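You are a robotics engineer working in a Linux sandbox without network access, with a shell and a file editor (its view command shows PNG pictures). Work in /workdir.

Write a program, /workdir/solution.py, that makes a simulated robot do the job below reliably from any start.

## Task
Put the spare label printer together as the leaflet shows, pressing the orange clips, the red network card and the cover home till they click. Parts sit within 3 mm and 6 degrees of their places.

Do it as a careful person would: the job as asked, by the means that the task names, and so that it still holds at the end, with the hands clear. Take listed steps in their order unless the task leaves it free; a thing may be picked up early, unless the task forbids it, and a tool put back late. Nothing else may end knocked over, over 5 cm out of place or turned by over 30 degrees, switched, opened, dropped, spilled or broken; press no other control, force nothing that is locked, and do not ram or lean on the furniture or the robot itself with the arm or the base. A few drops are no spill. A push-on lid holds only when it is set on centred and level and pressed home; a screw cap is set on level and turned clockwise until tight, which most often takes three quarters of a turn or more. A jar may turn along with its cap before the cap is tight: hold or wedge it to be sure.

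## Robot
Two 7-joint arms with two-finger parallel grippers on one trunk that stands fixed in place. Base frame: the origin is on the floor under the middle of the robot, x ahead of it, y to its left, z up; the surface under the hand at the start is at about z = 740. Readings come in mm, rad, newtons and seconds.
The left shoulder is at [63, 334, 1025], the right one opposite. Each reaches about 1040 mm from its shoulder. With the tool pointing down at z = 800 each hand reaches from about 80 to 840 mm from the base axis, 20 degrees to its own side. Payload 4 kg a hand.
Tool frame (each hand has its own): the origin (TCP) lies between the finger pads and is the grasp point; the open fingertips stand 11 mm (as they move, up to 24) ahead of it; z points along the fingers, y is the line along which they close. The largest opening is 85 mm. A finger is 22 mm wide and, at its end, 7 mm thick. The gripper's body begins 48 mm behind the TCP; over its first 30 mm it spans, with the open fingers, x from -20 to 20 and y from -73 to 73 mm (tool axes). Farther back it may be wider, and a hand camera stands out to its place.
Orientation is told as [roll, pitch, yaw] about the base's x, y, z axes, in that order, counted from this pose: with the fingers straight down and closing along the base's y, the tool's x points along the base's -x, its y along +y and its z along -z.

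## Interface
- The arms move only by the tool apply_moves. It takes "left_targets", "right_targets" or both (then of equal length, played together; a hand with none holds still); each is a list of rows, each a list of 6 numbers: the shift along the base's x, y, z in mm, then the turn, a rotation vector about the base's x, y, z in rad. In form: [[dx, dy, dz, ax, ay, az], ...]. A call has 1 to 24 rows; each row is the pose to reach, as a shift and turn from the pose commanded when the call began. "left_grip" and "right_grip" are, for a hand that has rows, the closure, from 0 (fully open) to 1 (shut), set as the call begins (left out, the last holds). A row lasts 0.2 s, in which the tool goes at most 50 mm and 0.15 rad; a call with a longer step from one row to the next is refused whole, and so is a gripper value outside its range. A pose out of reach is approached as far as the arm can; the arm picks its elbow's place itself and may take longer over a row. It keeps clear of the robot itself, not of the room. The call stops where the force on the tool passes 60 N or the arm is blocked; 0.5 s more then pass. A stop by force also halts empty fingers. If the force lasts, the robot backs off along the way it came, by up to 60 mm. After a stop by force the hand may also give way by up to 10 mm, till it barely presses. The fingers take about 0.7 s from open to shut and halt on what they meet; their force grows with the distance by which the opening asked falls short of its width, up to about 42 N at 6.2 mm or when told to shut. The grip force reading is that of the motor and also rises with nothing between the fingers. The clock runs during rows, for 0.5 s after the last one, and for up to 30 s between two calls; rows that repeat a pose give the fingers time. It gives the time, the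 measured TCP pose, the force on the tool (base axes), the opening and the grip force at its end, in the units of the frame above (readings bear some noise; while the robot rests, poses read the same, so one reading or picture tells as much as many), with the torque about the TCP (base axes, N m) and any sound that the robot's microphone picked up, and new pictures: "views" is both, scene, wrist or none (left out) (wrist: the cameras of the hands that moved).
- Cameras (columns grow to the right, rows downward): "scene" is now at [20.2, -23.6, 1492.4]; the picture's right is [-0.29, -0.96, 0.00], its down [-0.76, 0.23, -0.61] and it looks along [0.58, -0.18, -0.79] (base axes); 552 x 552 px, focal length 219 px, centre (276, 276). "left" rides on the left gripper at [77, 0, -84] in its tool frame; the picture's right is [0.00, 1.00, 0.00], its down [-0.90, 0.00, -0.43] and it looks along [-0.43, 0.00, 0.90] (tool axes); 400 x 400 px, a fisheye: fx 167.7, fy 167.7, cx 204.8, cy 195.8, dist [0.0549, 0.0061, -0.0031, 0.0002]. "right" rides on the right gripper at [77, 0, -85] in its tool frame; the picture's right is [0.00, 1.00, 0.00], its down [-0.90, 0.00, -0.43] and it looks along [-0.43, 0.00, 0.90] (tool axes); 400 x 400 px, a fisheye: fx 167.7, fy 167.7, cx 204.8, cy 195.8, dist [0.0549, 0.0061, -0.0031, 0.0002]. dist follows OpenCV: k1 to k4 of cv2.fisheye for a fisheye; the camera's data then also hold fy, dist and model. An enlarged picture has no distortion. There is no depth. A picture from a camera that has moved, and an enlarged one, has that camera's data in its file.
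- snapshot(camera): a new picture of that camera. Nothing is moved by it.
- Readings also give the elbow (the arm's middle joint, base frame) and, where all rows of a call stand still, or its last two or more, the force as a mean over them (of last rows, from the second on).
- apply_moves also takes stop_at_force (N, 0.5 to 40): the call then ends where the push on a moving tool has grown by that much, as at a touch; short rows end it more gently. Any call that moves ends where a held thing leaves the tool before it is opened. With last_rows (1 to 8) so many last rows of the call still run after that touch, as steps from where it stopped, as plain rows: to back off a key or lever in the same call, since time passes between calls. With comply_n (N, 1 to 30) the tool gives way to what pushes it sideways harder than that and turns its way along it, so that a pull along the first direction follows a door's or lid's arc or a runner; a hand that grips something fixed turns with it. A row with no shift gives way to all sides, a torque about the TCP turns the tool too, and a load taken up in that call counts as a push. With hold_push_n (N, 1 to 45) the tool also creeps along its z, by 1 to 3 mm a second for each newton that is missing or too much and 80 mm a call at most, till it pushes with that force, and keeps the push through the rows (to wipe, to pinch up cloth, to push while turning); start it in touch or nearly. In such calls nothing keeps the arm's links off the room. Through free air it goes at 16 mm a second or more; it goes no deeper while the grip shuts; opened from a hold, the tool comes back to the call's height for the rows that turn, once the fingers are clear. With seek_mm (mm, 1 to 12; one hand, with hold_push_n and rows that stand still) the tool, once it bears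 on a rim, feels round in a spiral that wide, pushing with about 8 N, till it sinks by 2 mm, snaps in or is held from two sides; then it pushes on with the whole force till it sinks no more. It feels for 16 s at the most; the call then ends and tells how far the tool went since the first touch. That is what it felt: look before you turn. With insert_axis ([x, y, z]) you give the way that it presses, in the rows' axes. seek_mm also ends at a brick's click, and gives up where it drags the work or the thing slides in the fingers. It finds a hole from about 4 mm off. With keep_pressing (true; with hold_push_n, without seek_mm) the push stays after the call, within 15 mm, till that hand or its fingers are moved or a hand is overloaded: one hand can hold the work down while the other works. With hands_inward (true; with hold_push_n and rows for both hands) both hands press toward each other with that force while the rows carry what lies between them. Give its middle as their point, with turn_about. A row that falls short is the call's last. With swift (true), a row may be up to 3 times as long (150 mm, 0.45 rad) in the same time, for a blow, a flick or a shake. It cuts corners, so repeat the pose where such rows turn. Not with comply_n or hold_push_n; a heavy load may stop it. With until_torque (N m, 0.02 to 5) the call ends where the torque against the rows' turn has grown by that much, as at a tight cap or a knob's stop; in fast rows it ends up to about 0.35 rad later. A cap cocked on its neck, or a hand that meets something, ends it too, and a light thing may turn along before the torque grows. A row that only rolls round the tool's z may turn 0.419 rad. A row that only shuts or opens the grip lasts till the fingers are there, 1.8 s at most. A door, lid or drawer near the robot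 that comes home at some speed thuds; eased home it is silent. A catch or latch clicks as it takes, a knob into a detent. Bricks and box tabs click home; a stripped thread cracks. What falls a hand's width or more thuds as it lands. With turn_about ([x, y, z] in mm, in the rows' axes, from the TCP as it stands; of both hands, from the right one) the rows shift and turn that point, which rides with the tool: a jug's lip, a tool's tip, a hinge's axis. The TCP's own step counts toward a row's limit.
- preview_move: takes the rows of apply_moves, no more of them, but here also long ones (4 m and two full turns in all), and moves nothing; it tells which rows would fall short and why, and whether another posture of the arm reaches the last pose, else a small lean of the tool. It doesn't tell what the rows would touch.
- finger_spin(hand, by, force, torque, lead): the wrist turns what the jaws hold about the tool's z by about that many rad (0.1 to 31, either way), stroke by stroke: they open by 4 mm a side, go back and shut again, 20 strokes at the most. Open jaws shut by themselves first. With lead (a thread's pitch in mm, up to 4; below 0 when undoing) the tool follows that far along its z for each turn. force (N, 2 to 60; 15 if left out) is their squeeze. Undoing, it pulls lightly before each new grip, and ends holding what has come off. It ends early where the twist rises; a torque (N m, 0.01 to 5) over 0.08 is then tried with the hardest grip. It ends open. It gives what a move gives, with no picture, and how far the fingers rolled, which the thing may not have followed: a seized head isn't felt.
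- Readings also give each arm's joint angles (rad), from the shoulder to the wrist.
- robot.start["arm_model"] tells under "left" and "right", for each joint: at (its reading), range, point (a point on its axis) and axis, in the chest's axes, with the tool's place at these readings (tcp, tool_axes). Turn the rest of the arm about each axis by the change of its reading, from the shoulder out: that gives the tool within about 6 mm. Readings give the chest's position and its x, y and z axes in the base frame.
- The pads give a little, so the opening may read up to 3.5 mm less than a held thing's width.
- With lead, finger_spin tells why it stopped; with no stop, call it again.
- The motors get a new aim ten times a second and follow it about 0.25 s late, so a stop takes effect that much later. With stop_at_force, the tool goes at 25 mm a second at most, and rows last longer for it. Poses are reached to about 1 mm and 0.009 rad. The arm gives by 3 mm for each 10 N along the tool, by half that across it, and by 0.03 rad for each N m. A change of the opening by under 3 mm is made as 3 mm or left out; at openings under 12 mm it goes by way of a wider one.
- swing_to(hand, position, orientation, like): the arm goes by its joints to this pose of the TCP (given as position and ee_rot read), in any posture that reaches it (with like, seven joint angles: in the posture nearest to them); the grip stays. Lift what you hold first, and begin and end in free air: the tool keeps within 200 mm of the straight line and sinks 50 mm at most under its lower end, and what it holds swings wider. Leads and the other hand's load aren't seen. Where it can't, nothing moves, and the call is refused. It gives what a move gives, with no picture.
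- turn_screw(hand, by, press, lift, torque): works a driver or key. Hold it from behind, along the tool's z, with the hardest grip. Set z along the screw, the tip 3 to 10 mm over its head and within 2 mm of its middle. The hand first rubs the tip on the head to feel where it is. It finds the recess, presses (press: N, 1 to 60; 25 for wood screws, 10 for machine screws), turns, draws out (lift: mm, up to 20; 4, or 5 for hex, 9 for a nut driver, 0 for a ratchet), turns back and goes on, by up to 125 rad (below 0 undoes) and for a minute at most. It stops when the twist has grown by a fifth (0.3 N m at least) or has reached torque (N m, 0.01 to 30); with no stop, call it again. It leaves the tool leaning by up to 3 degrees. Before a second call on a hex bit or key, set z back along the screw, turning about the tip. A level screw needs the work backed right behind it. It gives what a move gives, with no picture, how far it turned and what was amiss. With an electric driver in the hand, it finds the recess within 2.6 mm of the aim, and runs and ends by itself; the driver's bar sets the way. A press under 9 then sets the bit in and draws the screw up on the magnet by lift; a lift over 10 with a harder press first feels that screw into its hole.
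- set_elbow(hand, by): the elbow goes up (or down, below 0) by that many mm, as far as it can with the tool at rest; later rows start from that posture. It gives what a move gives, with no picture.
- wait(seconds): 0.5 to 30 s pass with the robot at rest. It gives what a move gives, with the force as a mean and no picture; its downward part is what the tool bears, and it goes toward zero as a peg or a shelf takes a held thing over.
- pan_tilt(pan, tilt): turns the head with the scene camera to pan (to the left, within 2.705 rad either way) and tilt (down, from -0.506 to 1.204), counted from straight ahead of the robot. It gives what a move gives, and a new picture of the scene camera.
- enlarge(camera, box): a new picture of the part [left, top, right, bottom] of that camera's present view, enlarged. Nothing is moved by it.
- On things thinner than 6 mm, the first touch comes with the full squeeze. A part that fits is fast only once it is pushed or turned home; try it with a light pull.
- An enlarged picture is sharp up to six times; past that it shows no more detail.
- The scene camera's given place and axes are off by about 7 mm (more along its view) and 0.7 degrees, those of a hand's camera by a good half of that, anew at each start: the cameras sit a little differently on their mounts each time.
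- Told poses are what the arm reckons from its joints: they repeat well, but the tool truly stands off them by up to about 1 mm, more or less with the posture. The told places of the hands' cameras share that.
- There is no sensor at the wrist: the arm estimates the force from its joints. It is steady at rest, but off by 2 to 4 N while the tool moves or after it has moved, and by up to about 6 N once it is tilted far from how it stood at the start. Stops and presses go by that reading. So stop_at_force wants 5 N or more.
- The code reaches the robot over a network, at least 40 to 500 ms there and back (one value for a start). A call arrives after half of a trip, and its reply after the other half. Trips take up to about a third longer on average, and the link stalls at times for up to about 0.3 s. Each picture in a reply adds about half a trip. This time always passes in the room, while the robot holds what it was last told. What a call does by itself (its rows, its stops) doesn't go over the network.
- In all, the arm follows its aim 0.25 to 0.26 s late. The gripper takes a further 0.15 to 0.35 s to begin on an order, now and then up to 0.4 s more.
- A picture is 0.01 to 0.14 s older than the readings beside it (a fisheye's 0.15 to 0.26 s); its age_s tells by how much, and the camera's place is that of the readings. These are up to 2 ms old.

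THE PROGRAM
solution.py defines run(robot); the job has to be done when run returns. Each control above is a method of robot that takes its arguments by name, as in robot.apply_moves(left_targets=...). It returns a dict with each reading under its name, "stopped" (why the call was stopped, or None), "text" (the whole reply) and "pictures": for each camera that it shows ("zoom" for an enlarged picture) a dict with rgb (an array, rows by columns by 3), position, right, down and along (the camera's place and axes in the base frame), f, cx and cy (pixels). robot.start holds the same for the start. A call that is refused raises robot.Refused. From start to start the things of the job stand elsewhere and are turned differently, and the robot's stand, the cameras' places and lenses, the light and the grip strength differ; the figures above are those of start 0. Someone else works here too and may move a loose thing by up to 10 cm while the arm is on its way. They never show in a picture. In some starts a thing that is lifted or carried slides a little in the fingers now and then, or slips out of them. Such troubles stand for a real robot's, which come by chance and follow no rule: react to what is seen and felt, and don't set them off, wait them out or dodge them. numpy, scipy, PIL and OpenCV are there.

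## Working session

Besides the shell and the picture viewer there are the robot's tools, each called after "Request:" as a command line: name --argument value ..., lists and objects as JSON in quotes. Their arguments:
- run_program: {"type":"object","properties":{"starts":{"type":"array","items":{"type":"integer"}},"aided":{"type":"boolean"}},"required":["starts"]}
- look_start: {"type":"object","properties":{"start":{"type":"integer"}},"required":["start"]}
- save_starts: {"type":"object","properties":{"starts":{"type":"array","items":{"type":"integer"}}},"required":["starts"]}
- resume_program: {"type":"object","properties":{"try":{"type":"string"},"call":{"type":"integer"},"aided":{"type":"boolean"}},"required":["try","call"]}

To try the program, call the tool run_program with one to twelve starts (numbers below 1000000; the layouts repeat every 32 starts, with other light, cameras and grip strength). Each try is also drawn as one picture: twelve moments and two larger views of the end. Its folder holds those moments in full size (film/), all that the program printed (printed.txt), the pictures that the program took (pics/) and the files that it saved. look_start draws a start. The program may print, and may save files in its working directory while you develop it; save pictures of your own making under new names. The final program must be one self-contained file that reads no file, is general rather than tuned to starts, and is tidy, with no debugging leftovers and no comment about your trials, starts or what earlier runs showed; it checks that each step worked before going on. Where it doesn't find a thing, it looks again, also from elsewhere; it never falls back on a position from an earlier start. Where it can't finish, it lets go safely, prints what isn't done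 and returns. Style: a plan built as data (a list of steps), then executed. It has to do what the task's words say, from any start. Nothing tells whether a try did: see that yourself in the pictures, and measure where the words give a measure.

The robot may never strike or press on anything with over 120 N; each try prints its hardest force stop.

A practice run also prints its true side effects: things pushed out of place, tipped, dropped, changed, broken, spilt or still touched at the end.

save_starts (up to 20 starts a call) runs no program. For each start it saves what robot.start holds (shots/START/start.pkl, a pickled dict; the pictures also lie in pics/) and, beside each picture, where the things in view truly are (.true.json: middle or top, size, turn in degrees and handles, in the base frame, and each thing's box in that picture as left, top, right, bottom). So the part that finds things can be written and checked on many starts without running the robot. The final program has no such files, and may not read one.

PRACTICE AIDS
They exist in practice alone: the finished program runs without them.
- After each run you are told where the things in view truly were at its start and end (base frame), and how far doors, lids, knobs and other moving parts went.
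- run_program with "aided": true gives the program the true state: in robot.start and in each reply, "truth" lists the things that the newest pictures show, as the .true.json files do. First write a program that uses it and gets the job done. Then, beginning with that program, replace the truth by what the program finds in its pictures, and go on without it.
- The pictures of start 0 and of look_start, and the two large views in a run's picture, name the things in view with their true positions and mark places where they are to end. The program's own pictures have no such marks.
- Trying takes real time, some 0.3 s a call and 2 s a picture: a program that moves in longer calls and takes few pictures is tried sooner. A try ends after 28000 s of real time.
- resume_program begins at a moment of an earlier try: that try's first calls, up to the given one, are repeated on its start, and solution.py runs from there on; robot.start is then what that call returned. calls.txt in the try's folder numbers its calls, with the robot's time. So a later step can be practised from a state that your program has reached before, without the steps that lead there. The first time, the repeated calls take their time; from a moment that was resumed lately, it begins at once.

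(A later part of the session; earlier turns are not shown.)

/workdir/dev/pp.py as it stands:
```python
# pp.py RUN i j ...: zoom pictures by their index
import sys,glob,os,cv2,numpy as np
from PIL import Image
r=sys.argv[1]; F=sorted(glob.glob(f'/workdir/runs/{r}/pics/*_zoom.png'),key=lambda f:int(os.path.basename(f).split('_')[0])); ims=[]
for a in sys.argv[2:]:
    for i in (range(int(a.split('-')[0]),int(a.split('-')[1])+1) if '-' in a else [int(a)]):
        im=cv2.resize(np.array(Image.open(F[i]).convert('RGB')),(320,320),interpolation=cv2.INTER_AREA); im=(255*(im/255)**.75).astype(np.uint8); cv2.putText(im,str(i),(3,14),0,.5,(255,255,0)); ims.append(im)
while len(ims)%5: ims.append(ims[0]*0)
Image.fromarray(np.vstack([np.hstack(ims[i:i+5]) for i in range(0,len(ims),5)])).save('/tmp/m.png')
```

```bash
cd /workdir; cat src/g_work.py
```

```text
# ---------------------------------------------------------------------------
# The handling
# ---------------------------------------------------------------------------
TOUCH = 7.0
ATTEMPTS = 20


class Fitter:
    def __init__(self, robot, plan):
        self.right, self.left = Arm(robot, "right"), Arm(robot, "left")
        self.bench = Bench(self.right, Counter(step.kind for step in plan))
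        self.plan, self.mishaps = plan, (Trouble, robot.Refused)
        self.surveyed, self.failed_grasps = False, []

    # -- small moves -------------------------------------------------------------
    @staticmethod
    def creep(arm, target, step=3.0, force=TOUCH):
        """A short straight move that ends at a touch; tells whether it did."""
        return arm.follow([target], step, 0.03, stop_at_force=force) is not None

    @staticmethod
    def align(arm, target):
        for _ in range(3):
            if max(gap(arm.tool, target)) > 0.15:
                arm.follow([target], 4, 0.03, 3)

    def touch(self, tool):
        """Come down with the right hand's shut fingers on what they should meet at this pose."""
        arm = self.right
        arm.set_fingers(0)
        self.bench.travel(arm, backed(tool, 30))
        self.creep(arm, backed(tool, -4), 1.5)

    def take_posture(self):
        """Bring both arms into the elbow-up posture that the planning assumes."""
        self.left.swing(self.left.from_polar(PARKED["left"]))
        self.right.swing(self.right.from_polar(SURVEY[0]))

    def park(self, arm):
        target = arm.from_polar(PARKED[arm.side])
        if gap(arm.tool, target)[0] > 20:
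            self.bench.travel(arm, target)

    def check_load(self, arm, needed=False):
        """See that the thing is still held, and where the camera allows it, how."""
        if arm.opening < arm.load.width - 3:
            raise Trouble(f"the {arm.load.thing.kind.name} is no longer in the fingers")
        if arm is self.bench.arm:
            self.bench.sight_load(needed)

    # -- taking and leaving --------------------------------------------------------
    def approach(self, thing, move):
        """Bring the open fingers round the thing; gives False, with the hand clear, if it lies otherwise."""
        arm, tool, views = move.arm, move.tool @ move.skew, []
        planned = thing.frame @ tool
        if arm.opening > move.openings[0]:
            arm.set_fingers(move.openings[0])
        self.bench.travel(arm, backed(planned))
        if arm.opening < move.openings[0] - 1.5:
            arm.set_fingers(move.openings[0])
        for distance in (BACK_OFF, 25):
            if self.creep(arm, backed(thing.frame @ tool, distance), 5):
                raise Trouble(f"the fingers met something above the {thing.kind.name}")
            if arm is self.bench.arm:
                self.bench.sight(thing, views)
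            if max(gap(thing.frame @ tool, planned)) > 5:
                arm.follow([backed(arm.tool, BACK_OFF - distance)], 10)
                return False
        grasp = thing.frame @ tool
        self.align(arm, backed(grasp, 25))
        if self.creep(arm, grasp) and gap(arm.tool, grasp)[0] > 2:
            raise Trouble(f"the fingers met something beside the {thing.kind.name}")
        return True

    def lift(self, thing, move):
        """Shut the fingers on the thing and raise it."""
        arm = move.arm
        place = move.skew @ inv(arm.tool) @ thing.frame
        place[1, 3] = inv(move.tool)[1, 3]
        arm.set_fingers(0)
        if not -3.5 < arm.opening - move.width < 2.5 + 25 * abs(move.skew[0, 1]):
            message = f"the fingers shut to {arm.opening:.0f} mm on the {thing.kind.name}"
            arm.set_fingers(move.openings[0])
            raise Trouble(message)
        arm.load = Load(thing, place, min(arm.opening, move.width))
        if self.creep(arm, shifted(arm.tool, 20 * UP), 5, 15):
            self.let_go(arm, move.openings[0])
            raise Trouble(f"the {thing.kind.name} is caught")
        arm.follow([shifted(arm.tool, 30 * UP)], 15)

    def pick(self, thing, move):
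        """Take the thing up; gives False if the move has to be planned anew."""
        self.failed_grasps.append(thing.frame @ move.tool @ move.skew)
        if not self.approach(thing, move):
            return False
        self.lift(thing, move)
        self.failed_grasps.pop()
        self.check_load(move.arm)
        return True

    @staticmethod
    def let_go(arm, opening):
        arm.load.thing.frame, arm.load = arm.tool @ arm.load.place, None
        arm.set_fingers(opening)
        arm.follow([backed(arm.tool, 24)], 4, rest=0)
        arm.follow([backed(arm.tool, BACK_OFF - 24)], 20)

    def set_down(self, arm, goal, opening, look=True):
        thing = arm.load.thing
        self.bench.travel(arm, shifted(goal, 40 * UP) @ inv(arm.load.place))
        if look:
            self.check_load(arm)
            self.align(arm, shifted(goal, 40 * UP) @ inv(arm.load.place))
        if not self.creep(arm, shifted(goal, 8 * UP) @ inv(arm.load.place), 4):
            self.creep(arm, shifted(goal, -6 * UP) @ inv(arm.load.place), 1.0)
        note("down", thing, 0, arm.tool @ arm.load.place, goal)
        self.let_go(arm, opening)
        thing.frame = laid_flat(thing.kind, goal, BENCH)

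    def stow(self, arm):
        """Put what the hand holds down on a free place, as it is held."""
        thing, place, width = arm.load
        goals, costs = resting_goals(thing, self.bench.area, self.bench.cloud(thing), self.right)
        tools = goals @ inv(place)
        best = np.argmin(costs + handiness(arm, tools) + 20 * (1 + tools[:, 2, 2]) ** 2)
        self.set_down(arm, goals[best], width + 10, look=False)

    def recover(self):
        """After a mishap: empty the hands safely and get them clear."""
        for arm in (self.right, self.left):
            arm.call("wait", seconds=1.0)
            if arm.load and arm.opening < arm.load.width - 3:
                self.bench.things.remove(arm.load.thing)
                arm.load = None
            if arm.load:
                self.stow(arm)
            elif arm.tool[2, 3] < CRUISE + 20:
                self.creep(arm, backed(arm.tool, 40), 5, 15)
        self.park(self.left)

    def withdraw(self):
        """Leave the work with both hands empty and clear of it."""
        for _ in range(3):
            try:
                self.recover()
                self.park(self.right)
                return
            except self.mishaps as trouble:
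                print(f"leaving the work: {trouble}")
        for arm in (self.right, self.left):
            if arm.load:
                self.creep(arm, shifted(arm.tool, (BENCH - arm.tool[2, 3]) * UP), 4)
                self.let_go(arm, arm.load.width + 10)

    # -- fitting -------------------------------------------------------------------
    def look_past(self, seat, height):
        """Fix the base's pose from beside the tool's pose over a seat, where the held part would hide it."""
        arm, bench = self.right, self.bench
        thing, place, _ = arm.load
        back, cloud = unit(seat[:3, 0] * [-1, -1, 0]), bench.cloud(thing)
        spots = [shifted(seat, aside * back + (height + rise) * UP) for aside in (75, 55, 35) for rise in (0, 30, 60)]
        bench.travel(arm, max(spots, key=lambda s: (clearance(thing.shape, s @ place, cloud) > 4, arm.ease(s)[0] > 0)))
        self.check_load(arm)
        bench.sight_base(carry(seat, [75, 0, 80]), MEDIUM)

    def insert(self, step, move):
        """Lower the held part into its place and let go of it; gives its pose in the printer."""
        arm, bench = self.right, self.bench
        thing, place = arm.load.thing, inv(bench.base.frame) @ move.goal

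        def above(height):
            return shifted(bench.base.frame @ place, height * UP) @ inv(arm.load.place)

        def aim(height, widths):
            self.check_load(arm, needed=True)
            if not hides_base:
                bench.sight_base(carry(bench.base.frame, place[:3, 3]), widths)
            room = clearance(hand_shape(move.openings[1]), above(0), bench.cloud(thing))
            if room < 0.2 or gap(above(0), move.goal @ move.tool)[1] > 20:
                raise Trouble(f"the {thing.kind.name} has shifted too far in the fingers")
            self.align(arm, above(height))

        def is_down():
            return (arm.tool - above(0))[2, 3] < step.catch + np.clip(step.sink / 2, 2, 3.5)

        high = max(CRUISE + 8 - lowest(thing.shape, move.goal), step.sink + 20)
        hides_base = thing.kind.name == "cover"
        for attempt in range(3):
            if attempt:
                self.creep(arm, shifted(arm.tool, (above(high) - arm.tool)[2, 3] * UP), 5, 15)
            if hides_base:
                self.look_past(above(0), high)
            if hides_base or not attempt:
                bench.travel(arm, above(high))
            aim(high, MEDIUM)
            if self.creep(arm, above(step.sink + 5), 5):
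                raise Trouble(f"the {thing.kind.name} met something on its way in")
            aim(step.sink + 5, FINE)
            self.creep(arm, above(-4), 1.5)
            note("in", thing, 0, arm.tool @ arm.load.place, bench.base.frame @ place)
            if attempt and not is_down():
                arm.press(12, seek_mm=3)
                note("seek", thing, 0, arm.tool @ arm.load.place, bench.base.frame @ place)
            if is_down():
                break
        else:
            raise Trouble(f"the {thing.kind.name} does not go in")
        for force in (30, 42) if step.catch else ():
            arm.press(force)
            note("pressed " + arm.sounds, thing, 0, arm.tool @ arm.load.place, bench.base.frame @ place)
            if not self.clicks_missing(step):
                break
        self.let_go(arm, move.openings[1])
        return place

    def clicks_missing(self, step):
        """Tells whether the step's click is still to come, or a part has been heard to pop out again."""
        sounds = self.right.sounds
        return sounds.count("snap") + sounds.count("click") < bool(step.catch) + sounds.count("pop")

    def press_home(self, thing):
        """Press on the top of a part with the shut fingers."""
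        arm = self.right
        top = carry(thing.frame, [0, 0, thing.shape.high[2]])
        numbers = arm.polar(pose(top + fingertip(0) * UP, HAND_DOWN))
        tool = arm.from_polar(np.r_[numbers[:5], 0])
        self.touch(tool)
        arm.press(40)
        arm.follow([backed(tool, 30)], 6)

    def finish(self, step, thing, place):
        """Count the part as seated if it is seen in its place, pressed home if it should click."""
        seated = self.bench.inspect(thing, place)
        earlier = [t for t in self.bench.things if t.seated and t.seated.catch and step.kind != "cover"]
        for part in [thing] * bool(step.catch) + earlier * ("pop" in self.right.sounds):
            if seated and self.clicks_missing(step):
                self.press_home(part)
                seated = self.bench.inspect(thing, place)
        if seated and self.clicks_missing(step):
            print(f"{step.label}: sits in its place and was pressed twice, but no click was heard")
        if seated:
            thing.seated, self.right.sounds = step, ""

    # -- the moves that a step is made of; each tells whether it found a way ---------
    def fit(self, step, thing):
        """Take a part straight to its place."""
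        goals = np.array([self.bench.base.frame @ step.place @ pose(rotation=turn) for turn in thing.kind.turns])
        move = best_move(self.right, thing, goals, np.zeros(len(goals)), self.bench.cloud(thing), self.failed_grasps,
                         fitting=True)
        if move: print(step.label, "direct", move.arm.side, round(move.cost, 1), move.width, move.openings)
        if move and self.pick(thing, move):
            self.finish(step, thing, self.insert(step, move))
        return bool(move)

    def carry_aside(self, thing, arms, skews):
        """Bring a part to a free and handier place on the bench."""
        cloud, lay = self.bench.cloud(thing), thing.frame
        places = resting_goals(thing, self.bench.area, cloud, self.right)
        moves = (best_move(arm, thing, *places, cloud, self.failed_grasps, skew=skew) for arm in arms for skew in skews)
        move = next(filter(None, moves), None)
        if move: print(thing.kind.name, "via", move.arm.side, round(move.cost, 1), move.width, move.openings, move.skew[:2, 1].round(2), move.skew[1, 3])
        if move and move.arm is self.left:
            self.park(self.right)
        if move and self.pick(thing, move):
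            thing.left_poses.append(lay)
            self.set_down(move.arm, move.goal, move.openings[1])
        self.park(self.left)
        return bool(move)

    def drag(self, thing):
        """Draw a part with the fingertips to where there is room to take it."""
        arm, way = self.right, best_drag(self.right, thing, self.bench.cloud(thing), self.failed_grasps)
        if way: print(thing.kind.name, "via drag", way[1].round())
        if way:
            tool, shift = way
            self.failed_grasps.append(tool)
            self.touch(tool)
            arm.follow([shifted(arm.tool, shift)], 3, hold_push_n=6)
            thing.frame = shifted(thing.frame, (arm.tool - tool)[:3, 3] * [1, 1, 0])
            arm.follow([backed(arm.tool, 40)], 6)
        return bool(way)

    def relay(self, things):
        """Move one of the parts to a better place, by the plainest means that will do."""
        return (any(self.carry_aside(thing, (self.right, self.left), SKEWS[:1]) for thing in things)
                or any(self.drag(thing) for thing in things)
                or any(self.carry_aside(thing, (self.right,), SKEWS[1:]) for thing in things))

    def advance(self, step):
        """One move toward the end of a step; whatever lies astray in the printer comes out first."""
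        bench, home = self.bench, self.bench.base.frame @ step.place
        loose = sorted(bench.loose(step.kind), key=lambda thing: misfit(thing.kind, thing.frame, home)[0])
        at_home = [thing for thing in loose if max(misfit(thing.kind, thing.frame, home)) < 2]
        astray = [thing for thing in bench.astray() if thing not in at_home]
        if self.relay(astray):
            self.surveyed = False
        elif at_home:
            self.finish(step, at_home[0], step.place)
        elif not loose:
            raise Trouble(f"no {step.kind} is in view")
        elif not (any(self.fit(step, thing) for thing in loose) or self.relay([t for t in loose if t not in astray])):
            raise Trouble(f"the {step.kind} can't be taken where it lies")

    def look_over(self, doubted, count):
        """Get the hands clear and survey the bench, each time from other sides."""
        if self.bench.calibrated:
            self.recover()
        else:
            self.take_posture()
        self.bench.survey(doubted, OTHER_SIDES[count % len(OTHER_SIDES)])
        self.surveyed = True

    def pending(self):
        return [step for step in self.plan if not any(thing.seated is step for thing in self.bench.things)]

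    def work(self):
        """Always work at the first step that isn't seen to be done; after a mishap, look everything over first."""
        attempts, surveys, doubted = Counter(), Counter(), None
        while self.pending() and attempts[self.pending()[0].label] < ATTEMPTS:
            step = self.pending()[0]
            try:
                if self.surveyed:
                    attempts[step.label] += 1
                    self.advance(step)
                else:
                    surveys[step.label] += 1
                    self.look_over(doubted, surveys[step.label] - 1)
                    doubted = None
            except self.mishaps as trouble:
                print(f"{step.label}: {trouble}")
                attempts[step.label] += not self.surveyed
                self.surveyed, doubted = False, step.kind


PLAN = [Step("platen roller", "roller", pose((0, -54.1, 31.5)), sink=16),
        Step("left clip", "clip", pose((-46, -54.1, 40.7)), sink=4, catch=0.7),
        Step("right clip", "clip", pose((46, -54.1, 40.7)), sink=4, catch=0.7),
        Step("print head", "head", pose((0, -37.07, 40)), sink=15),
        Step("peel bar", "bar", pose((0, -92, 12)), sink=30),
        Step("label roll", "roll", pose((0, 50, 51.7)), sink=10),
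        Step("left guide", "guide", pose((-36.5, 50, 12), rot_z(180)), sink=8.2),
        Step("right guide", "guide", pose((36.5, 50, 12)), sink=8.2),
        Step("network card", "card", pose((-62, 50, 12)), sink=17.2, catch=4.5),
        Step("battery", "battery", pose((62, 50, 12)), sink=23.2),
        Step("cover", "cover", pose((0, 12.5, 43)), sink=7.4, catch=1.3)]


def run(robot):
    fitter = Fitter(robot, PLAN)
    fitter.work()
    fitter.withdraw()
    left_over = [step.label for step in fitter.pending()]
    print("Not done: " + ", ".join(left_over) if left_over else "The printer is put together.")
```

```bash
cd /workdir; sed -n 720,965p runs/043_start61/calls.txt | awk '{printf "%s %s %s | ", $1,$2,$4} NR%8==0{print ""}'; python3 dev/pp.py 043_start61 158-197
```

```text
720 1339.4 apply_moves | 721 1343.5 apply_moves | 722 1344.7 wait | 723 1344.8 enlarge | 724 1349.4 apply_moves | 725 1350.5 wait | 726 1350.6 enlarge | 727 1355.2 apply_moves | 
728 1357.0 set_elbow | 729 1358.1 wait | 730 1358.2 enlarge | 731 1362.8 apply_moves | 732 1364.2 set_elbow | 733 1365.3 wait | 734 1365.5 enlarge | 735 1369.2 apply_moves | 
736 1374.1 apply_moves | 737 1375.2 apply_moves | 738 1376.3 wait | 739 1376.5 enlarge | 740 1379.5 apply_moves | 741 1380.7 wait | 742 1380.8 enlarge | 743 1382.5 apply_moves | 
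744 1383.9 apply_moves | 745 1385.4 apply_moves | 746 1388.0 apply_moves | 747 1389.5 apply_moves | 748 1391.2 apply_moves | 749 1392.4 apply_moves | 750 1393.6 wait | 751 1393.7 enlarge | 
752 1397.5 apply_moves | 753 1399.6 apply_moves | 754 1400.8 wait | 755 1400.9 enlarge | 756 1401.5 enlarge | 757 1403.3 wait | 758 1408.5 apply_moves | 759 1410.9 apply_moves | 
760 1414.8 apply_moves | 761 1416.0 apply_moves | 762 1417.9 apply_moves | 763 1419.3 apply_moves | 764 1421.0 wait | 765 1425.7 apply_moves | 766 1426.6 set_elbow | 767 1427.8 wait | 
768 1427.9 enlarge | 769 1428.1 enlarge | 770 1431.7 apply_moves | 771 1432.8 wait | 772 1433.1 enlarge | 773 1433.3 enlarge | 774 1436.9 apply_moves | 775 1438.0 wait | 
776 1438.2 enlarge | 777 1438.4 enlarge | 778 1442.0 apply_moves | 779 1442.9 set_elbow | 780 1444.0 wait | 781 1444.2 enlarge | 782 1444.4 enlarge | 783 1447.6 apply_moves | 
784 1449.0 set_elbow | 785 1450.2 wait | 786 1450.3 enlarge | 787 1450.5 enlarge | 788 1453.5 apply_moves | 789 1454.6 wait | 790 1454.8 enlarge | 791 1455.0 enlarge | 
792 1457.9 apply_moves | 793 1459.1 wait | 794 1459.2 enlarge | 795 1459.5 enlarge | 796 1462.4 apply_moves | 797 1463.5 wait | 798 1463.7 enlarge | 799 1463.9 enlarge | 
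800 1466.9 apply_moves | 801 1467.8 set_elbow | 802 1469.0 wait | 803 1469.1 enlarge | 804 1469.3 enlarge | 805 1472.9 apply_moves | 806 1474.0 wait | 807 1474.2 enlarge | 
808 1474.4 enlarge | 809 1477.3 apply_moves | 810 1478.5 wait | 811 1478.6 enlarge | 812 1478.9 enlarge | 813 1481.8 apply_moves | 814 1483.0 wait | 815 1483.1 enlarge | 
816 1483.3 enlarge | 817 1486.0 apply_moves | 818 1487.2 wait | 819 1487.3 enlarge | 820 1487.6 enlarge | 821 1490.3 apply_moves | 822 1491.5 wait | 823 1491.6 enlarge | 
824 1491.8 enlarge | 825 1498.8 apply_moves | 826 1502.0 apply_moves | 827 1503.7 set_elbow | 828 1504.8 wait | 829 1505.0 enlarge | 830 1509.5 apply_moves | 831 1510.7 wait | 
832 1510.8 enlarge | 833 1515.4 apply_moves | 834 1517.2 set_elbow | 835 1518.4 wait | 836 1518.5 enlarge | 837 1523.1 apply_moves | 838 1524.4 set_elbow | 839 1525.5 wait | 
840 1525.7 enlarge | 841 1533.1 apply_moves | 842 1538.5 apply_moves | 843 1539.8 apply_moves | 844 1542.1 set_elbow | 845 1543.2 wait | 846 1543.4 enlarge | 847 1547.9 apply_moves | 
848 1549.1 wait | 849 1549.2 enlarge | 850 1554.0 apply_moves | 851 1555.4 set_elbow | 852 1556.5 wait | 853 1556.7 enlarge | 854 1561.2 apply_moves | 855 1562.4 set_elbow | 
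856 1563.5 wait | 857 1563.7 enlarge | 858 1574.5 apply_moves | 859 1579.8 apply_moves | 860 1581.1 set_elbow | 861 1583.0 apply_moves | 862 1584.1 apply_moves | 863 1585.2 wait | 
864 1585.4 enlarge | 865 1588.5 apply_moves | 866 1589.6 wait | 867 1589.7 enlarge | 868 1591.4 apply_moves | 869 1592.9 apply_moves | 870 1594.3 apply_moves | 871 1597.0 apply_moves | 
872 1598.8 apply_moves | 873 1600.4 apply_moves | 874 1601.7 apply_moves | 875 1602.9 wait | 876 1603.1 enlarge | 877 1609.1 apply_moves | 878 1614.3 apply_moves | 879 1616.4 set_elbow | 
880 1617.6 wait | 881 1617.7 enlarge | 882 1619.4 apply_moves | 883 1620.9 apply_moves | 884 1622.4 apply_moves | 885 1625.0 apply_moves | 886 1628.3 apply_moves | 887 1629.6 apply_moves | 
888 1631.4 apply_moves | 889 1632.9 apply_moves | 890 1634.5 wait | 891 1636.2 wait | 892 1641.7 apply_moves | 893 1647.1 apply_moves | 894 1648.0 apply_moves | 895 1648.9 set_elbow | 
896 1650.1 wait | 897 1650.2 enlarge | 898 1650.5 enlarge | 899 1654.0 apply_moves | 900 1655.0 set_elbow | 901 1656.1 wait | 902 1656.3 enlarge | 903 1656.5 enlarge | 
904 1660.0 apply_moves | 905 1661.2 wait | 906 1661.3 enlarge | 907 1661.5 enlarge | 908 1665.1 apply_moves | 909 1666.2 wait | 910 1666.4 enlarge | 911 1666.6 enlarge | 
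912 1669.8 apply_moves | 913 1670.9 wait | 914 1671.0 enlarge | 915 1671.3 enlarge | 916 1674.2 apply_moves | 917 1675.3 wait | 918 1675.5 enlarge | 919 1675.7 enlarge | 
920 1678.7 apply_moves | 921 1679.8 wait | 922 1680.0 enlarge | 923 1680.2 enlarge | 924 1683.1 apply_moves | 925 1684.1 set_elbow | 926 1685.2 wait | 927 1685.4 enlarge | 
928 1685.6 enlarge | 929 1688.5 apply_moves | 930 1689.5 set_elbow | 931 1690.7 wait | 932 1690.8 enlarge | 933 1691.0 enlarge | 934 1694.6 apply_moves | 935 1695.5 set_elbow | 
936 1696.7 wait | 937 1696.8 enlarge | 938 1697.0 enlarge | 939 1700.0 apply_moves | 940 1701.1 wait | 941 1701.3 enlarge | 942 1701.5 enlarge | 943 1704.5 apply_moves | 
944 1705.6 wait | 945 1705.8 enlarge | 946 1706.0 enlarge | 947 1708.7 apply_moves | 948 1709.9 wait | 949 1710.0 enlarge | 950 1710.2 enlarge | 951 1713.0 apply_moves | 
952 1714.1 wait | 953 1714.3 enlarge | 954 1714.5 enlarge | 955 1721.3 apply_moves | 956 1724.5 apply_moves | 957 1726.1 set_elbow | 958 1727.2 wait | 959 1727.4 enlarge | 
960 1731.9 apply_moves | 961 1733.1 wait | 962 1733.2 enlarge | 963 1737.8 apply_moves | 964 1739.1 set_elbow | 965 1740.2 wait | 
```

View /tmp/m.png

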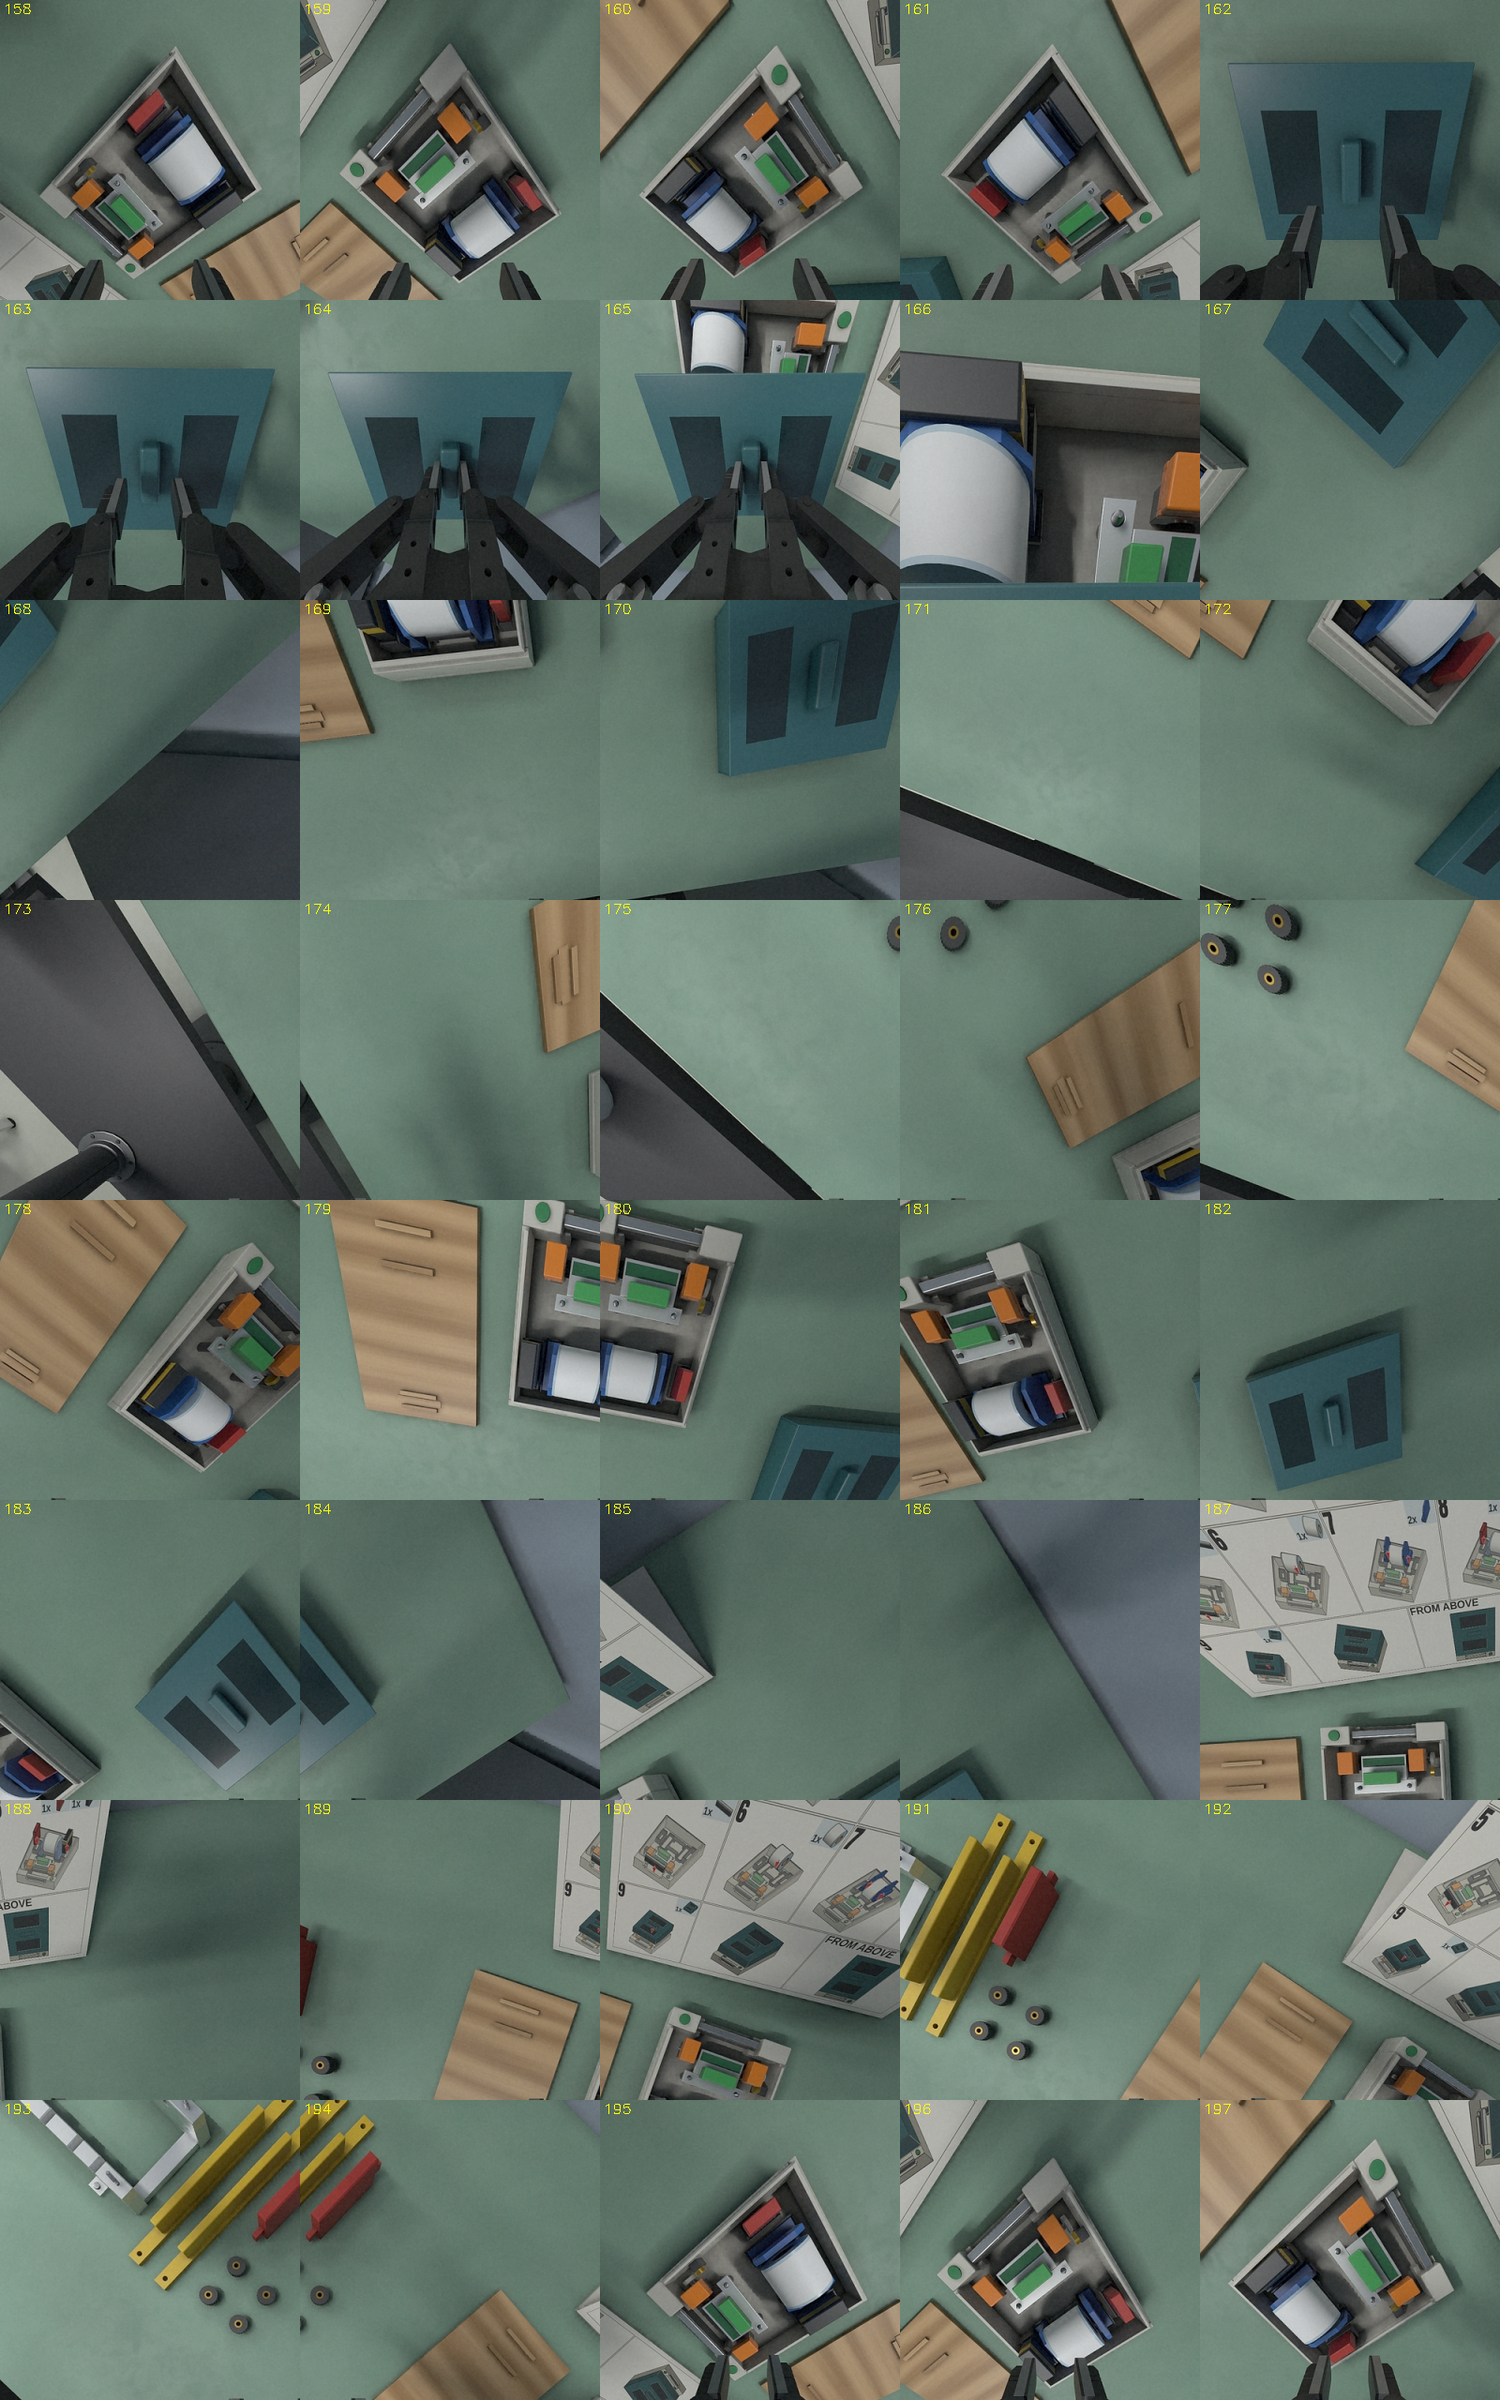

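```bash
cd /workdir; python3 - <<'E'
import glob,os,json,numpy as np
F=sorted(glob.glob('/workdir/runs/043_start61/pics/*_zoom.png'),key=lambda f:int(os.path.basename(f).split('_')[0]))
for i in list(range(158,168))+list(range(198,210)):
    d=json.load(open(F[i].replace('.png','.json'))); print(i,np.round(d['position'],1),np.round(d['along'],2),np.round(d['right'],2))
E
python3 dev/pp.py 043_start61 198-207; ls runs/043_start61/film; cat src/f_cell.py
```

```text
158 [ 614.8 -343.6 1004.8] [ 0.29  0.31 -0.9 ] [-0.73  0.68 -0.  ]
159 [ 687.7 -341.1 1005. ] [-0.32  0.29 -0.9 ] [-0.68 -0.73  0.  ]
160 [ 684.9 -267.1 1004.3] [-0.29 -0.31 -0.9 ] [ 0.73 -0.68 -0.  ]
161 [ 611.7 -271.  1005.4] [ 0.32 -0.29 -0.9 ] [0.68 0.73 0.  ]
162 [ 672.  -578.7  969.4] [-0.27 -0.33 -0.9 ] [ 0.78 -0.63 -0.  ]
163 [ 671.7 -576.9  923.7] [-0.27 -0.34 -0.9 ] [ 0.78 -0.62  0.  ]
164 [ 671.7 -577.2  949.4] [-0.27 -0.34 -0.9 ] [ 0.78 -0.62  0.  ]
165 [ 636.9 -300.4  986.3] [-0.02 -0.43 -0.9 ] [ 1.   -0.03 -0.01]
166 [ 636.9 -300.3  986.2] [-0.02 -0.43 -0.9 ] [ 1.   -0.03 -0.01]
167 [ 338.  -605.7 1119.9] [-0.31  0.3  -0.9 ] [-0.71 -0.71  0.  ]
198 [ 611.2 -270.7 1005. ] [ 0.32 -0.29 -0.9 ] [ 0.68  0.74 -0.  ]
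199 [ 419.  -619.2 1009.1] [ 0.42  0.08 -0.9 ] [-0.18  0.98 -0.  ]
200 [ 479.1 -661.1 1009. ] [-0.08  0.42 -0.9 ] [-0.98 -0.18  0.  ]
201 [ 521.4 -600.3 1009.1] [-0.42 -0.08 -0.9 ] [ 0.18 -0.98  0.  ]
202 [ 460.8 -558.4 1008.7] [ 0.08 -0.42 -0.9 ] [ 0.98  0.18 -0.  ]
203 [ 589.3 -364.1  959.7] [ 0.04  0.43 -0.9 ] [-1.    0.09  0.  ]
204 [ 588.9 -363.5  914.8] [ 0.04  0.43 -0.9 ] [-1.    0.09 -0.  ]
205 [ 589.7 -364.1  939. ] [ 0.04  0.43 -0.9 ] [-1.    0.09  0.  ]
206 [302.8  21.8 905.4] [ 0.43  0.   -0.9 ] [-0.  1. -0.]
207 [ 337.4 -606.3 1119.6] [-0.31  0.31 -0.9 ] [-0.7  -0.71 -0.  ]
208 [ 337.4 -606.3 1119.6] [-0.31  0.31 -0.9 ] [-0.7  -0.71 -0.  ]
209 [ 446.7 -397.1 1120.2] [-0.42  0.07 -0.9 ] [-0.18 -0.98  0.  ]
00_0s.png
01_52s.png
02_116s.png
03_221s.png
04_308s.png
05_480s.png
06_669s.png
07_990s.png
08_1159s.png
09_1432s.png
10_1674s.png
11_1965s.png
# ---------------------------------------------------------------------------
# The bench: what stands where, as seen by the right hand's camera
# ---------------------------------------------------------------------------
# Poses about the shoulder (see Arm.polar), and the parts of the picture that are enlarged at each
SURVEY = np.array([(bearing, 315, 1035, 0, 0, 0) for bearing in (-45, -10, 25, 60)]
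                  + [(bearing, 495, 1035, 0, 0, 0) for bearing in (51, 28, 5, -18, -41)]
                  + [(bearing, 595, 1020, 0, -0.42, 0) for bearing in (-32, -8, 14, 29, 44)])
# Added to these poses in turn, so that a repeated survey looks from elsewhere
OTHER_SIDES = np.array([(0, 0, 0, 0, 0, 0), (-6, -15, 10, 0, 0, 15), (2, 0, 20, 0, 0, -18)])
TILES = ((80, 75, 220, 215), (190, 75, 330, 215))
PARKED = {"left": (10, 380, 1050, 0, 0, 0), "right": (-35, 380, 1050, 0, 0, 0)}
# How a held part may have moved: across, between the pads and downward, then its turns about these
STAYING = (0.5, 0.5, 0.02, 0.1, 0.5, 0.5)
SINKING = (0.02, 0.5, 5, 0.1, 0.5, 0.5)
SLIDING = (5, 0.5, 5, 0.3, 8, 0.5)

# place: the part's pose in the printer; sink: how far it goes in between close walls;
# catch: for a part that clicks home, how far above its place it bears before it is pressed
Step = namedtuple("Step", "label kind place sink catch", defaults=(0,))
# place: the part's pose in the tool's frame
Load = namedtuple("Load", "thing place width")


class Bench:
    def __init__(self, arm, counts):
        self.arm, self.counts = arm, counts
        self.things, self.clutter, self.area = [], np.zeros((0, 3)), None
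        self.base, self.calibrated, self.doubts, self.misses = None, False, Counter(), []
        # by kind, where the things that are now missing were seen last
        self.last_seen = {name: [] for name in KINDS}
        # the latest pictures round the base, and the latest in which nothing lay astray in it
        self.round_views, self.tidy_views = [], []

    def require(self, score, least, complaint):
        """Complain of a poor fit; where the same doubt keeps coming up, a somewhat poorer one will do."""
        if score < least * (1 - 0.1 * min(self.doubts[complaint], 3)):
            self.doubts[complaint] += 1
            raise Trouble(complaint)

    def cloud(self, without=None):
        return np.vstack([self.clutter, cloud_of([t for t in self.things if t is not without])])

    def screens(self, thing):
        return screens_of([t for t in neighbours(self.things, thing.middle, thing.shape.radius + 70) if t is not thing])

    def loose(self, name):
        return [t for t in self.things if t.kind.name == name and not t.seated]

    def astray(self):
        """The loose parts that lie in or on the printer."""
        return [t for t in self.things if t.kind.grips and not t.seated and np.all(
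            np.abs(carry(inv(self.base.frame) @ t.frame, t.shape.skin)[:, :2]) < BASE.high[:2] - 5, axis=1).any()]

    def missing(self, kind):
        return self.counts.get(kind.name, 1) - sum(thing.kind is kind for thing in self.things)

    def move_base(self, frame):
        change, self.base.frame = frame @ inv(self.base.frame), frame
        for thing in self.things:
            if thing.seated:
                thing.frame = change @ thing.frame

    def travel(self, arm, target):
        held = arm.load and arm.load.thing
        for _ in range(2):
            stopped = arm.follow(route(arm, target, self.cloud(held), held and (held.shape, arm.load.place)))
            if stopped:
                break
            if gap(arm.tool, target)[0] < 6:
                return arm.raise_elbow()
        raise Trouble(f"the {arm.side} hand did not get there ({stopped})")

    # -- looking over everything -------------------------------------------------
    def survey(self, doubted, aside):
        """Look over the whole bench; parts of the doubted kind are searched for afresh, in every attitude."""
        arm, views = self.arm, []
        for numbers in SURVEY + aside:
            self.travel(arm, arm.from_polar(numbers))
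            views += [arm.enlarge(tile) for tile in TILES]
        arm.bench = bench_colour(views)
        for view in views:
            view.bench = arm.bench
        self.area = bench_extent(views)
        if self.calibrated:
            self.follow_base(views)
        else:
            self.find_base(views)
        base_in_sight = self.calibrate(views)
        fresh = [changes(view, before) for view, before in zip(self.round_views, self.tidy_views)]
        self.tidy_views = self.tidy_views or self.round_views
        views += self.round_views
        for thing in [t for t in self.things if not t.seated and t is not self.base]:
            if thing.kind.name == doubted or not self.confirm(thing, views):
                self.things.remove(thing)
                self.last_seen[thing.kind.name].append(thing.frame)
        for kind in KINDS.values():
            self.find(kind, views, fresh, kind.name == doubted)
        if base_in_sight and not self.astray() and not any(self.missing(KINDS[name]) for name in self.counts):
            for thing in [t for t in self.things if t.seated and not t.seated.catch]:
                self.audit(thing, views, fresh)
        self.clutter = np.vstack([clutter_in(views, self.things, self.area), side_wall(self.area)])

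    def audit(self, thing, views, fresh):
        """Count a part that lay loose in the printer as seated no longer, if it is seen somewhere else."""
        close, screens = self.round_views, self.screens(thing)
        _, seen, whole = coverage(close, thing.shape, thing.frame, screens)
        if seen < 0.4 * whole:
            return
        score, _ = judge(close, thing.shape, thing.frame, (0.5,) * 6, FINE, screens, 0.2, 0.4)
        other, frame = judge(close, thing.shape, thing.frame, (3, 3, 5, 5, 5, 3), COARSE, screens, 0.2, 0.4)
        note("audit %.2f" % other, thing, score, frame)
        distance, angle = misfit(thing.kind, frame, thing.frame)
        if other > max(1.25 * score, 0.33) and (distance > 2.5 or angle > 5):
            thing.frame, thing.seated = frame, None
        elif score < 0.33:
            self.things.remove(thing)
            self.find(thing.kind, views, fresh, True, least=0.35)
            self.things += [thing] * self.missing(thing.kind)

    def confirm(self, thing, views):
        """Tells whether a thing is still about where it was, and fixes its pose if so."""
        (score, frame), = recall(thing.kind, views, [t for t in self.things if t is not thing], [thing.frame])
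        if score > 0.35 and thing is not self.base:
            thing.frame = frame
        return score > 0.35

    def find_base(self, views):
        """Find the base for the first time; it has to fit its edges once the camera's mount is allowed for."""
        leaflet, fits = search_leaflet(views, self.area), [(0, None)]
        for _, found in search(KINDS["base"], views, leaflet, self.area, [Z])[:3]:
            for turn in HALF_TURN:
                frame, _, support = fit_mount(showing(views, BASE, found, 0.4), BASE, found @ pose(rotation=turn),
                                              self.arm.mount, screens_of(leaflet))
                fits.append((support, frame))
        support, frame = best_of(fits)
        note("find base 9 %s" % np.round([s for s, _ in fits[1:]], 2), None, 0, None)
        self.require(support, 0.4, "the printer's base is not in view")
        self.base = Thing(KINDS["base"], frame)
        self.things = [self.base, *leaflet]

    def follow_base(self, views):
        """Look for the base elsewhere if it is no longer where it was."""
        if not self.confirm(self.base, views):
            leaflet = [thing for thing in self.things if thing.kind.name == "leaflet"]
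            for score, frame in search(KINDS["base"], views, leaflet, self.area, [Z])[:1]:
                note("find base 8 %.2f" % score, None, 0, None)
                if score > LIKELY:
                    self.move_base(frame)

    def look_round(self, thing):
        """Pictures of a thing from four sides."""
        arm, cloud, views = self.arm, self.cloud(), []
        numbers = arm.polar(pose(thing.middle + 153 * UP, HAND_DOWN))
        for spin in (-135, -45, 45, 135):
            sides = [np.r_[numbers[:5] - [0, inward, 0, 0, 0], spin] for inward in range(0, 201, 40)]
            tools = [within_reach(arm, arm.from_polar(side) @ pose(-25 * X)) for side in sides]
            self.travel(arm, max(tools, key=lambda tool: clearance(hand_shape(round(arm.opening)), tool, cloud, 15)))
            views.append(arm.close_up(carry(thing.frame, thing.shape.corners), 4 if thing is self.base else 10))
        return views

    def calibrate(self, others):
        """Fix the base's pose and how the camera sits on the hand; gives False if the base is too much hidden."""
        self.round_views = self.look_round(self.base)
        frame, mount, support = fit_mount(self.round_views + showing(others, BASE, self.base.frame, 0.6), BASE,
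                                          self.base.frame, self.arm.mount, self.screens(self.base))
        note("calibrate", self.base, support, frame)
        if not self.calibrated:
            self.require(support, 0.4, "the printer's base does not fit its pictures")
        in_sight = support > 0.4 or not self.calibrated
        if in_sight:
            self.arm.mount, self.calibrated = mount, True
            self.move_base(frame)
        for view in others + self.round_views:
            view.mount = self.arm.mount
        return in_sight

    def find(self, kind, views, fresh, doubted, least=LIKELY):
        """Add what is missing of a kind: where it was seen last, as it is set out, on any side, or lying anyhow."""
        wanted, enough, found, examined = self.missing(kind), SURE if doubted else 0.3, [], []
        as_set_out = functools.partial(search, kind, views, self.things, self.area, kind.rests[:1], wanted)
        ways = [as_set_out]
        if kind.grips:
            storeys = [[height] for height in range(6, 100, 6)]
            ways = [lambda: recall(kind, views, self.things, self.last_seen[kind.name]), as_set_out,
                    lambda: search(kind, views, self.things, self.area, kind.rests, wanted),
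                    lambda: search_tumbled(kind, views, fresh, self.things,
                                           seeds(kind, fresh, [], self.area, storeys)[:3]),
                    lambda: search_tumbled(kind, views, views, self.things,
                                           seeds(kind, views, self.things, self.area, storeys)[:6])]

        def lacking():
            return sum(score > enough for score, _ in found) < wanted

        for way in ways:
            for score, frame in distinct(kind, way())[:wanted + 1] if lacking() else []:
                note("find %s %d %.2f %s" % (kind.name, ways.index(way), score, carry(frame, kind.shape.middle).round()), None, 0, None)
                if lacking() and score > POSSIBLE and lies_within(self.area, carry(frame, kind.shape.middle)):
                    if kind.grips and (doubted or score < SURE or way is not as_set_out):
                        score, frame = self.examine(kind, score, frame, examined)
                    found = distinct(kind, found + [(score, frame)])
        self.things += [Thing(kind, frame) for score, frame in found[:wanted] if score > least]
        if not lacking():
            self.last_seen[kind.name] = []

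    def examine(self, kind, score, frame, examined):
        """Settle a find's score and pose from four sides; examined holds the places looked at, with their views."""
        thing = Thing(kind, frame)
        views = next((views for place, views in examined if np.linalg.norm(place - thing.middle) < 15), None)
        try:
            views = views or self.look_round(thing)
        except Trouble:
            return score, frame
        examined.append((thing.middle, views))
        score, frame = reconsider(kind, views, frame, self.things)
        note("examine", thing, score, frame)
        return score, frame

    # -- close looks -------------------------------------------------------------
    def sight(self, thing, views):
        """Fix a resting thing's pose from where the hand is now, and from the views taken on its way here.

        A poor fit is let pass where the thing was missed before and a survey has found it there again.
        """
        kind, level = thing.kind, support_level(thing.middle, self.things)
        views.append(self.arm.close_up(carry(thing.frame, thing.shape.corners), 12))
        look = functools.partial(judge, views, thing.shape, screens=self.screens(thing), least=0.3, leeway=0.5)
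        score, frame = best_of(look(thing.frame, lying(level), widths) for widths in (FINE, COARSE))
        if score < 0.62:
            freedom = (4, 4, 4 if len(views) > 1 else 0.01, 5, 5, 5)
            free = best_of(look(start, freedom, COARSE) for start in (frame, thing.frame))
            flat = look(laid_flat(kind, free[1], level), lying(level), COARSE)
            possible = lowest(thing.shape, free[1]) > BENCH - 2
            score, frame = best_of([(score, frame), (flat[0] / 1.1, flat[1]),
                                    (possible * free[0] / 1.25, squared(kind, free[1]))])
        note("sight", thing, score, frame)
        if score > 0.38:
            thing.frame = frame
        elif not any(same is kind and max(misfit(kind, thing.frame, missed)) < 6 for same, missed in self.misses):
            self.misses.append((kind, thing.frame))
            raise Trouble(f"the {kind.name} is not where it was")

    def sight_base(self, near, widths):
        """Fix the base's pose by its edges round a point."""
        view = self.arm.close_up(near + lattice(60, count=2), 0)
        frame, support = fit([view], BASE, self.base.frame, (1.5, 1.5, 0.3, 0.05, 0.05, 0.3), widths,
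                             self.screens(self.base), pivot=near)
        note("base", self.base, support, frame)
        self.require(support, 0.4, "the printer is not where it was")
        self.move_base(frame)

    def sight_load(self, needed):
        """Fix how the held thing lies in the fingers; a poor fit is a mishap only if the pose is needed."""
        arm = self.arm
        thing, place, _ = arm.load
        view = arm.close_up(carry(arm.tool @ place, thing.shape.corners), 12)
        tool = view.tool
        thing.frame = tool @ place
        closing = tool[:3, 1]
        down = unit(closing * closing[2] - UP + 0.01 * tool[:3, 2])
        axes = np.c_[np.cross(closing, down), closing, down]
        look = functools.partial(judge, [view], thing.shape, screens=self.screens(thing), least=0.1, leeway=0.5,
                                 axes=axes, pivot=carry(tool, [0, 0, fingertip(arm.opening) - 6]))
        score, frame = best_of(look(thing.frame, STAYING, w) for w in (FINE, MEDIUM))
        sunk = best_of(look(thing.frame, SINKING, w) for w in (FINE, MEDIUM, COARSE))
        if sunk[0] > 1.15 * score or (sunk[0] > 0.92 * score and (sunk[1] - thing.frame)[:3, 3] @ down > 1.6):
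            score, frame = sunk
        slid = best_of(look(f, SLIDING, w) for f in (thing.frame, frame) for w in (FINE, COARSE))
        if max(score, slid[0]) < 0.45:
            turned = [nudged(thing.frame, tool[:3, 3], np.r_[0, 0, 0, 0, a, 0], axes) for a in range(-60, 61, 10)]
            shifts = lattice(15, axes[:, 0], down, 9)
            far = best_of(look(best_shift([view], thing.shape, f, shifts)[1], SLIDING, COARSE) for f in turned)
            slid = best_of([slid, (far[0] / 1.15, far[1])])
        if slid[0] > 1.35 * score:
            score, frame = slid
        note("load %.2f %.2f" % (sunk[0], slid[0]), thing, score, frame, tool)
        if needed:
            self.require(score, 0.35, f"the {thing.kind.name} is not seen in the fingers")
        if needed or score > 0.35:
            thing.frame, arm.load = frame, arm.load._replace(place=inv(tool) @ frame)

    def inspect(self, thing, place):
        """Look at a part in the printer from four sides; tells whether it sits in its place."""
        self.round_views = views = self.look_round(self.base)
        frame, support = fit(views, BASE, self.base.frame, (3, 3, 0.3, 0.05, 0.05, 2), (3.0, *MEDIUM),
                             self.screens(self.base))
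        note("round", self.base, support, frame)
        self.require(support, 0.4, "the printer is not where it was")
        self.move_base(frame)
        thing.frame = home = self.base.frame @ place
        look = functools.partial(judge, views, thing.shape, screens=self.screens(thing), least=0.2, leeway=0.4)
        (score, frame), *turned = (look(start, (1,) * 6, FINE) for start in look_alikes(thing.kind, home))
        other = best_of(look(home, (3, 3, 5, 5, 5, 3), widths) for widths in (FINE, COARSE))
        note("check %.2f" % other[0], thing, score, frame, home)
        score, frame = best_of([(score, frame), (other[0] / 1.25 * (score < 0.5), other[1]),
                                *((merit / 1.15, wrong) for merit, wrong in turned)])
        if score < 0.33:
            raise Trouble(f"the {thing.kind.name} is not seen in its place")
        distance, angle = misfit(thing.kind, frame, home)
        if distance > 2.5 or angle > 5:
            thing.frame = frame
            return False
        self.tidy_views = views
        return True
```

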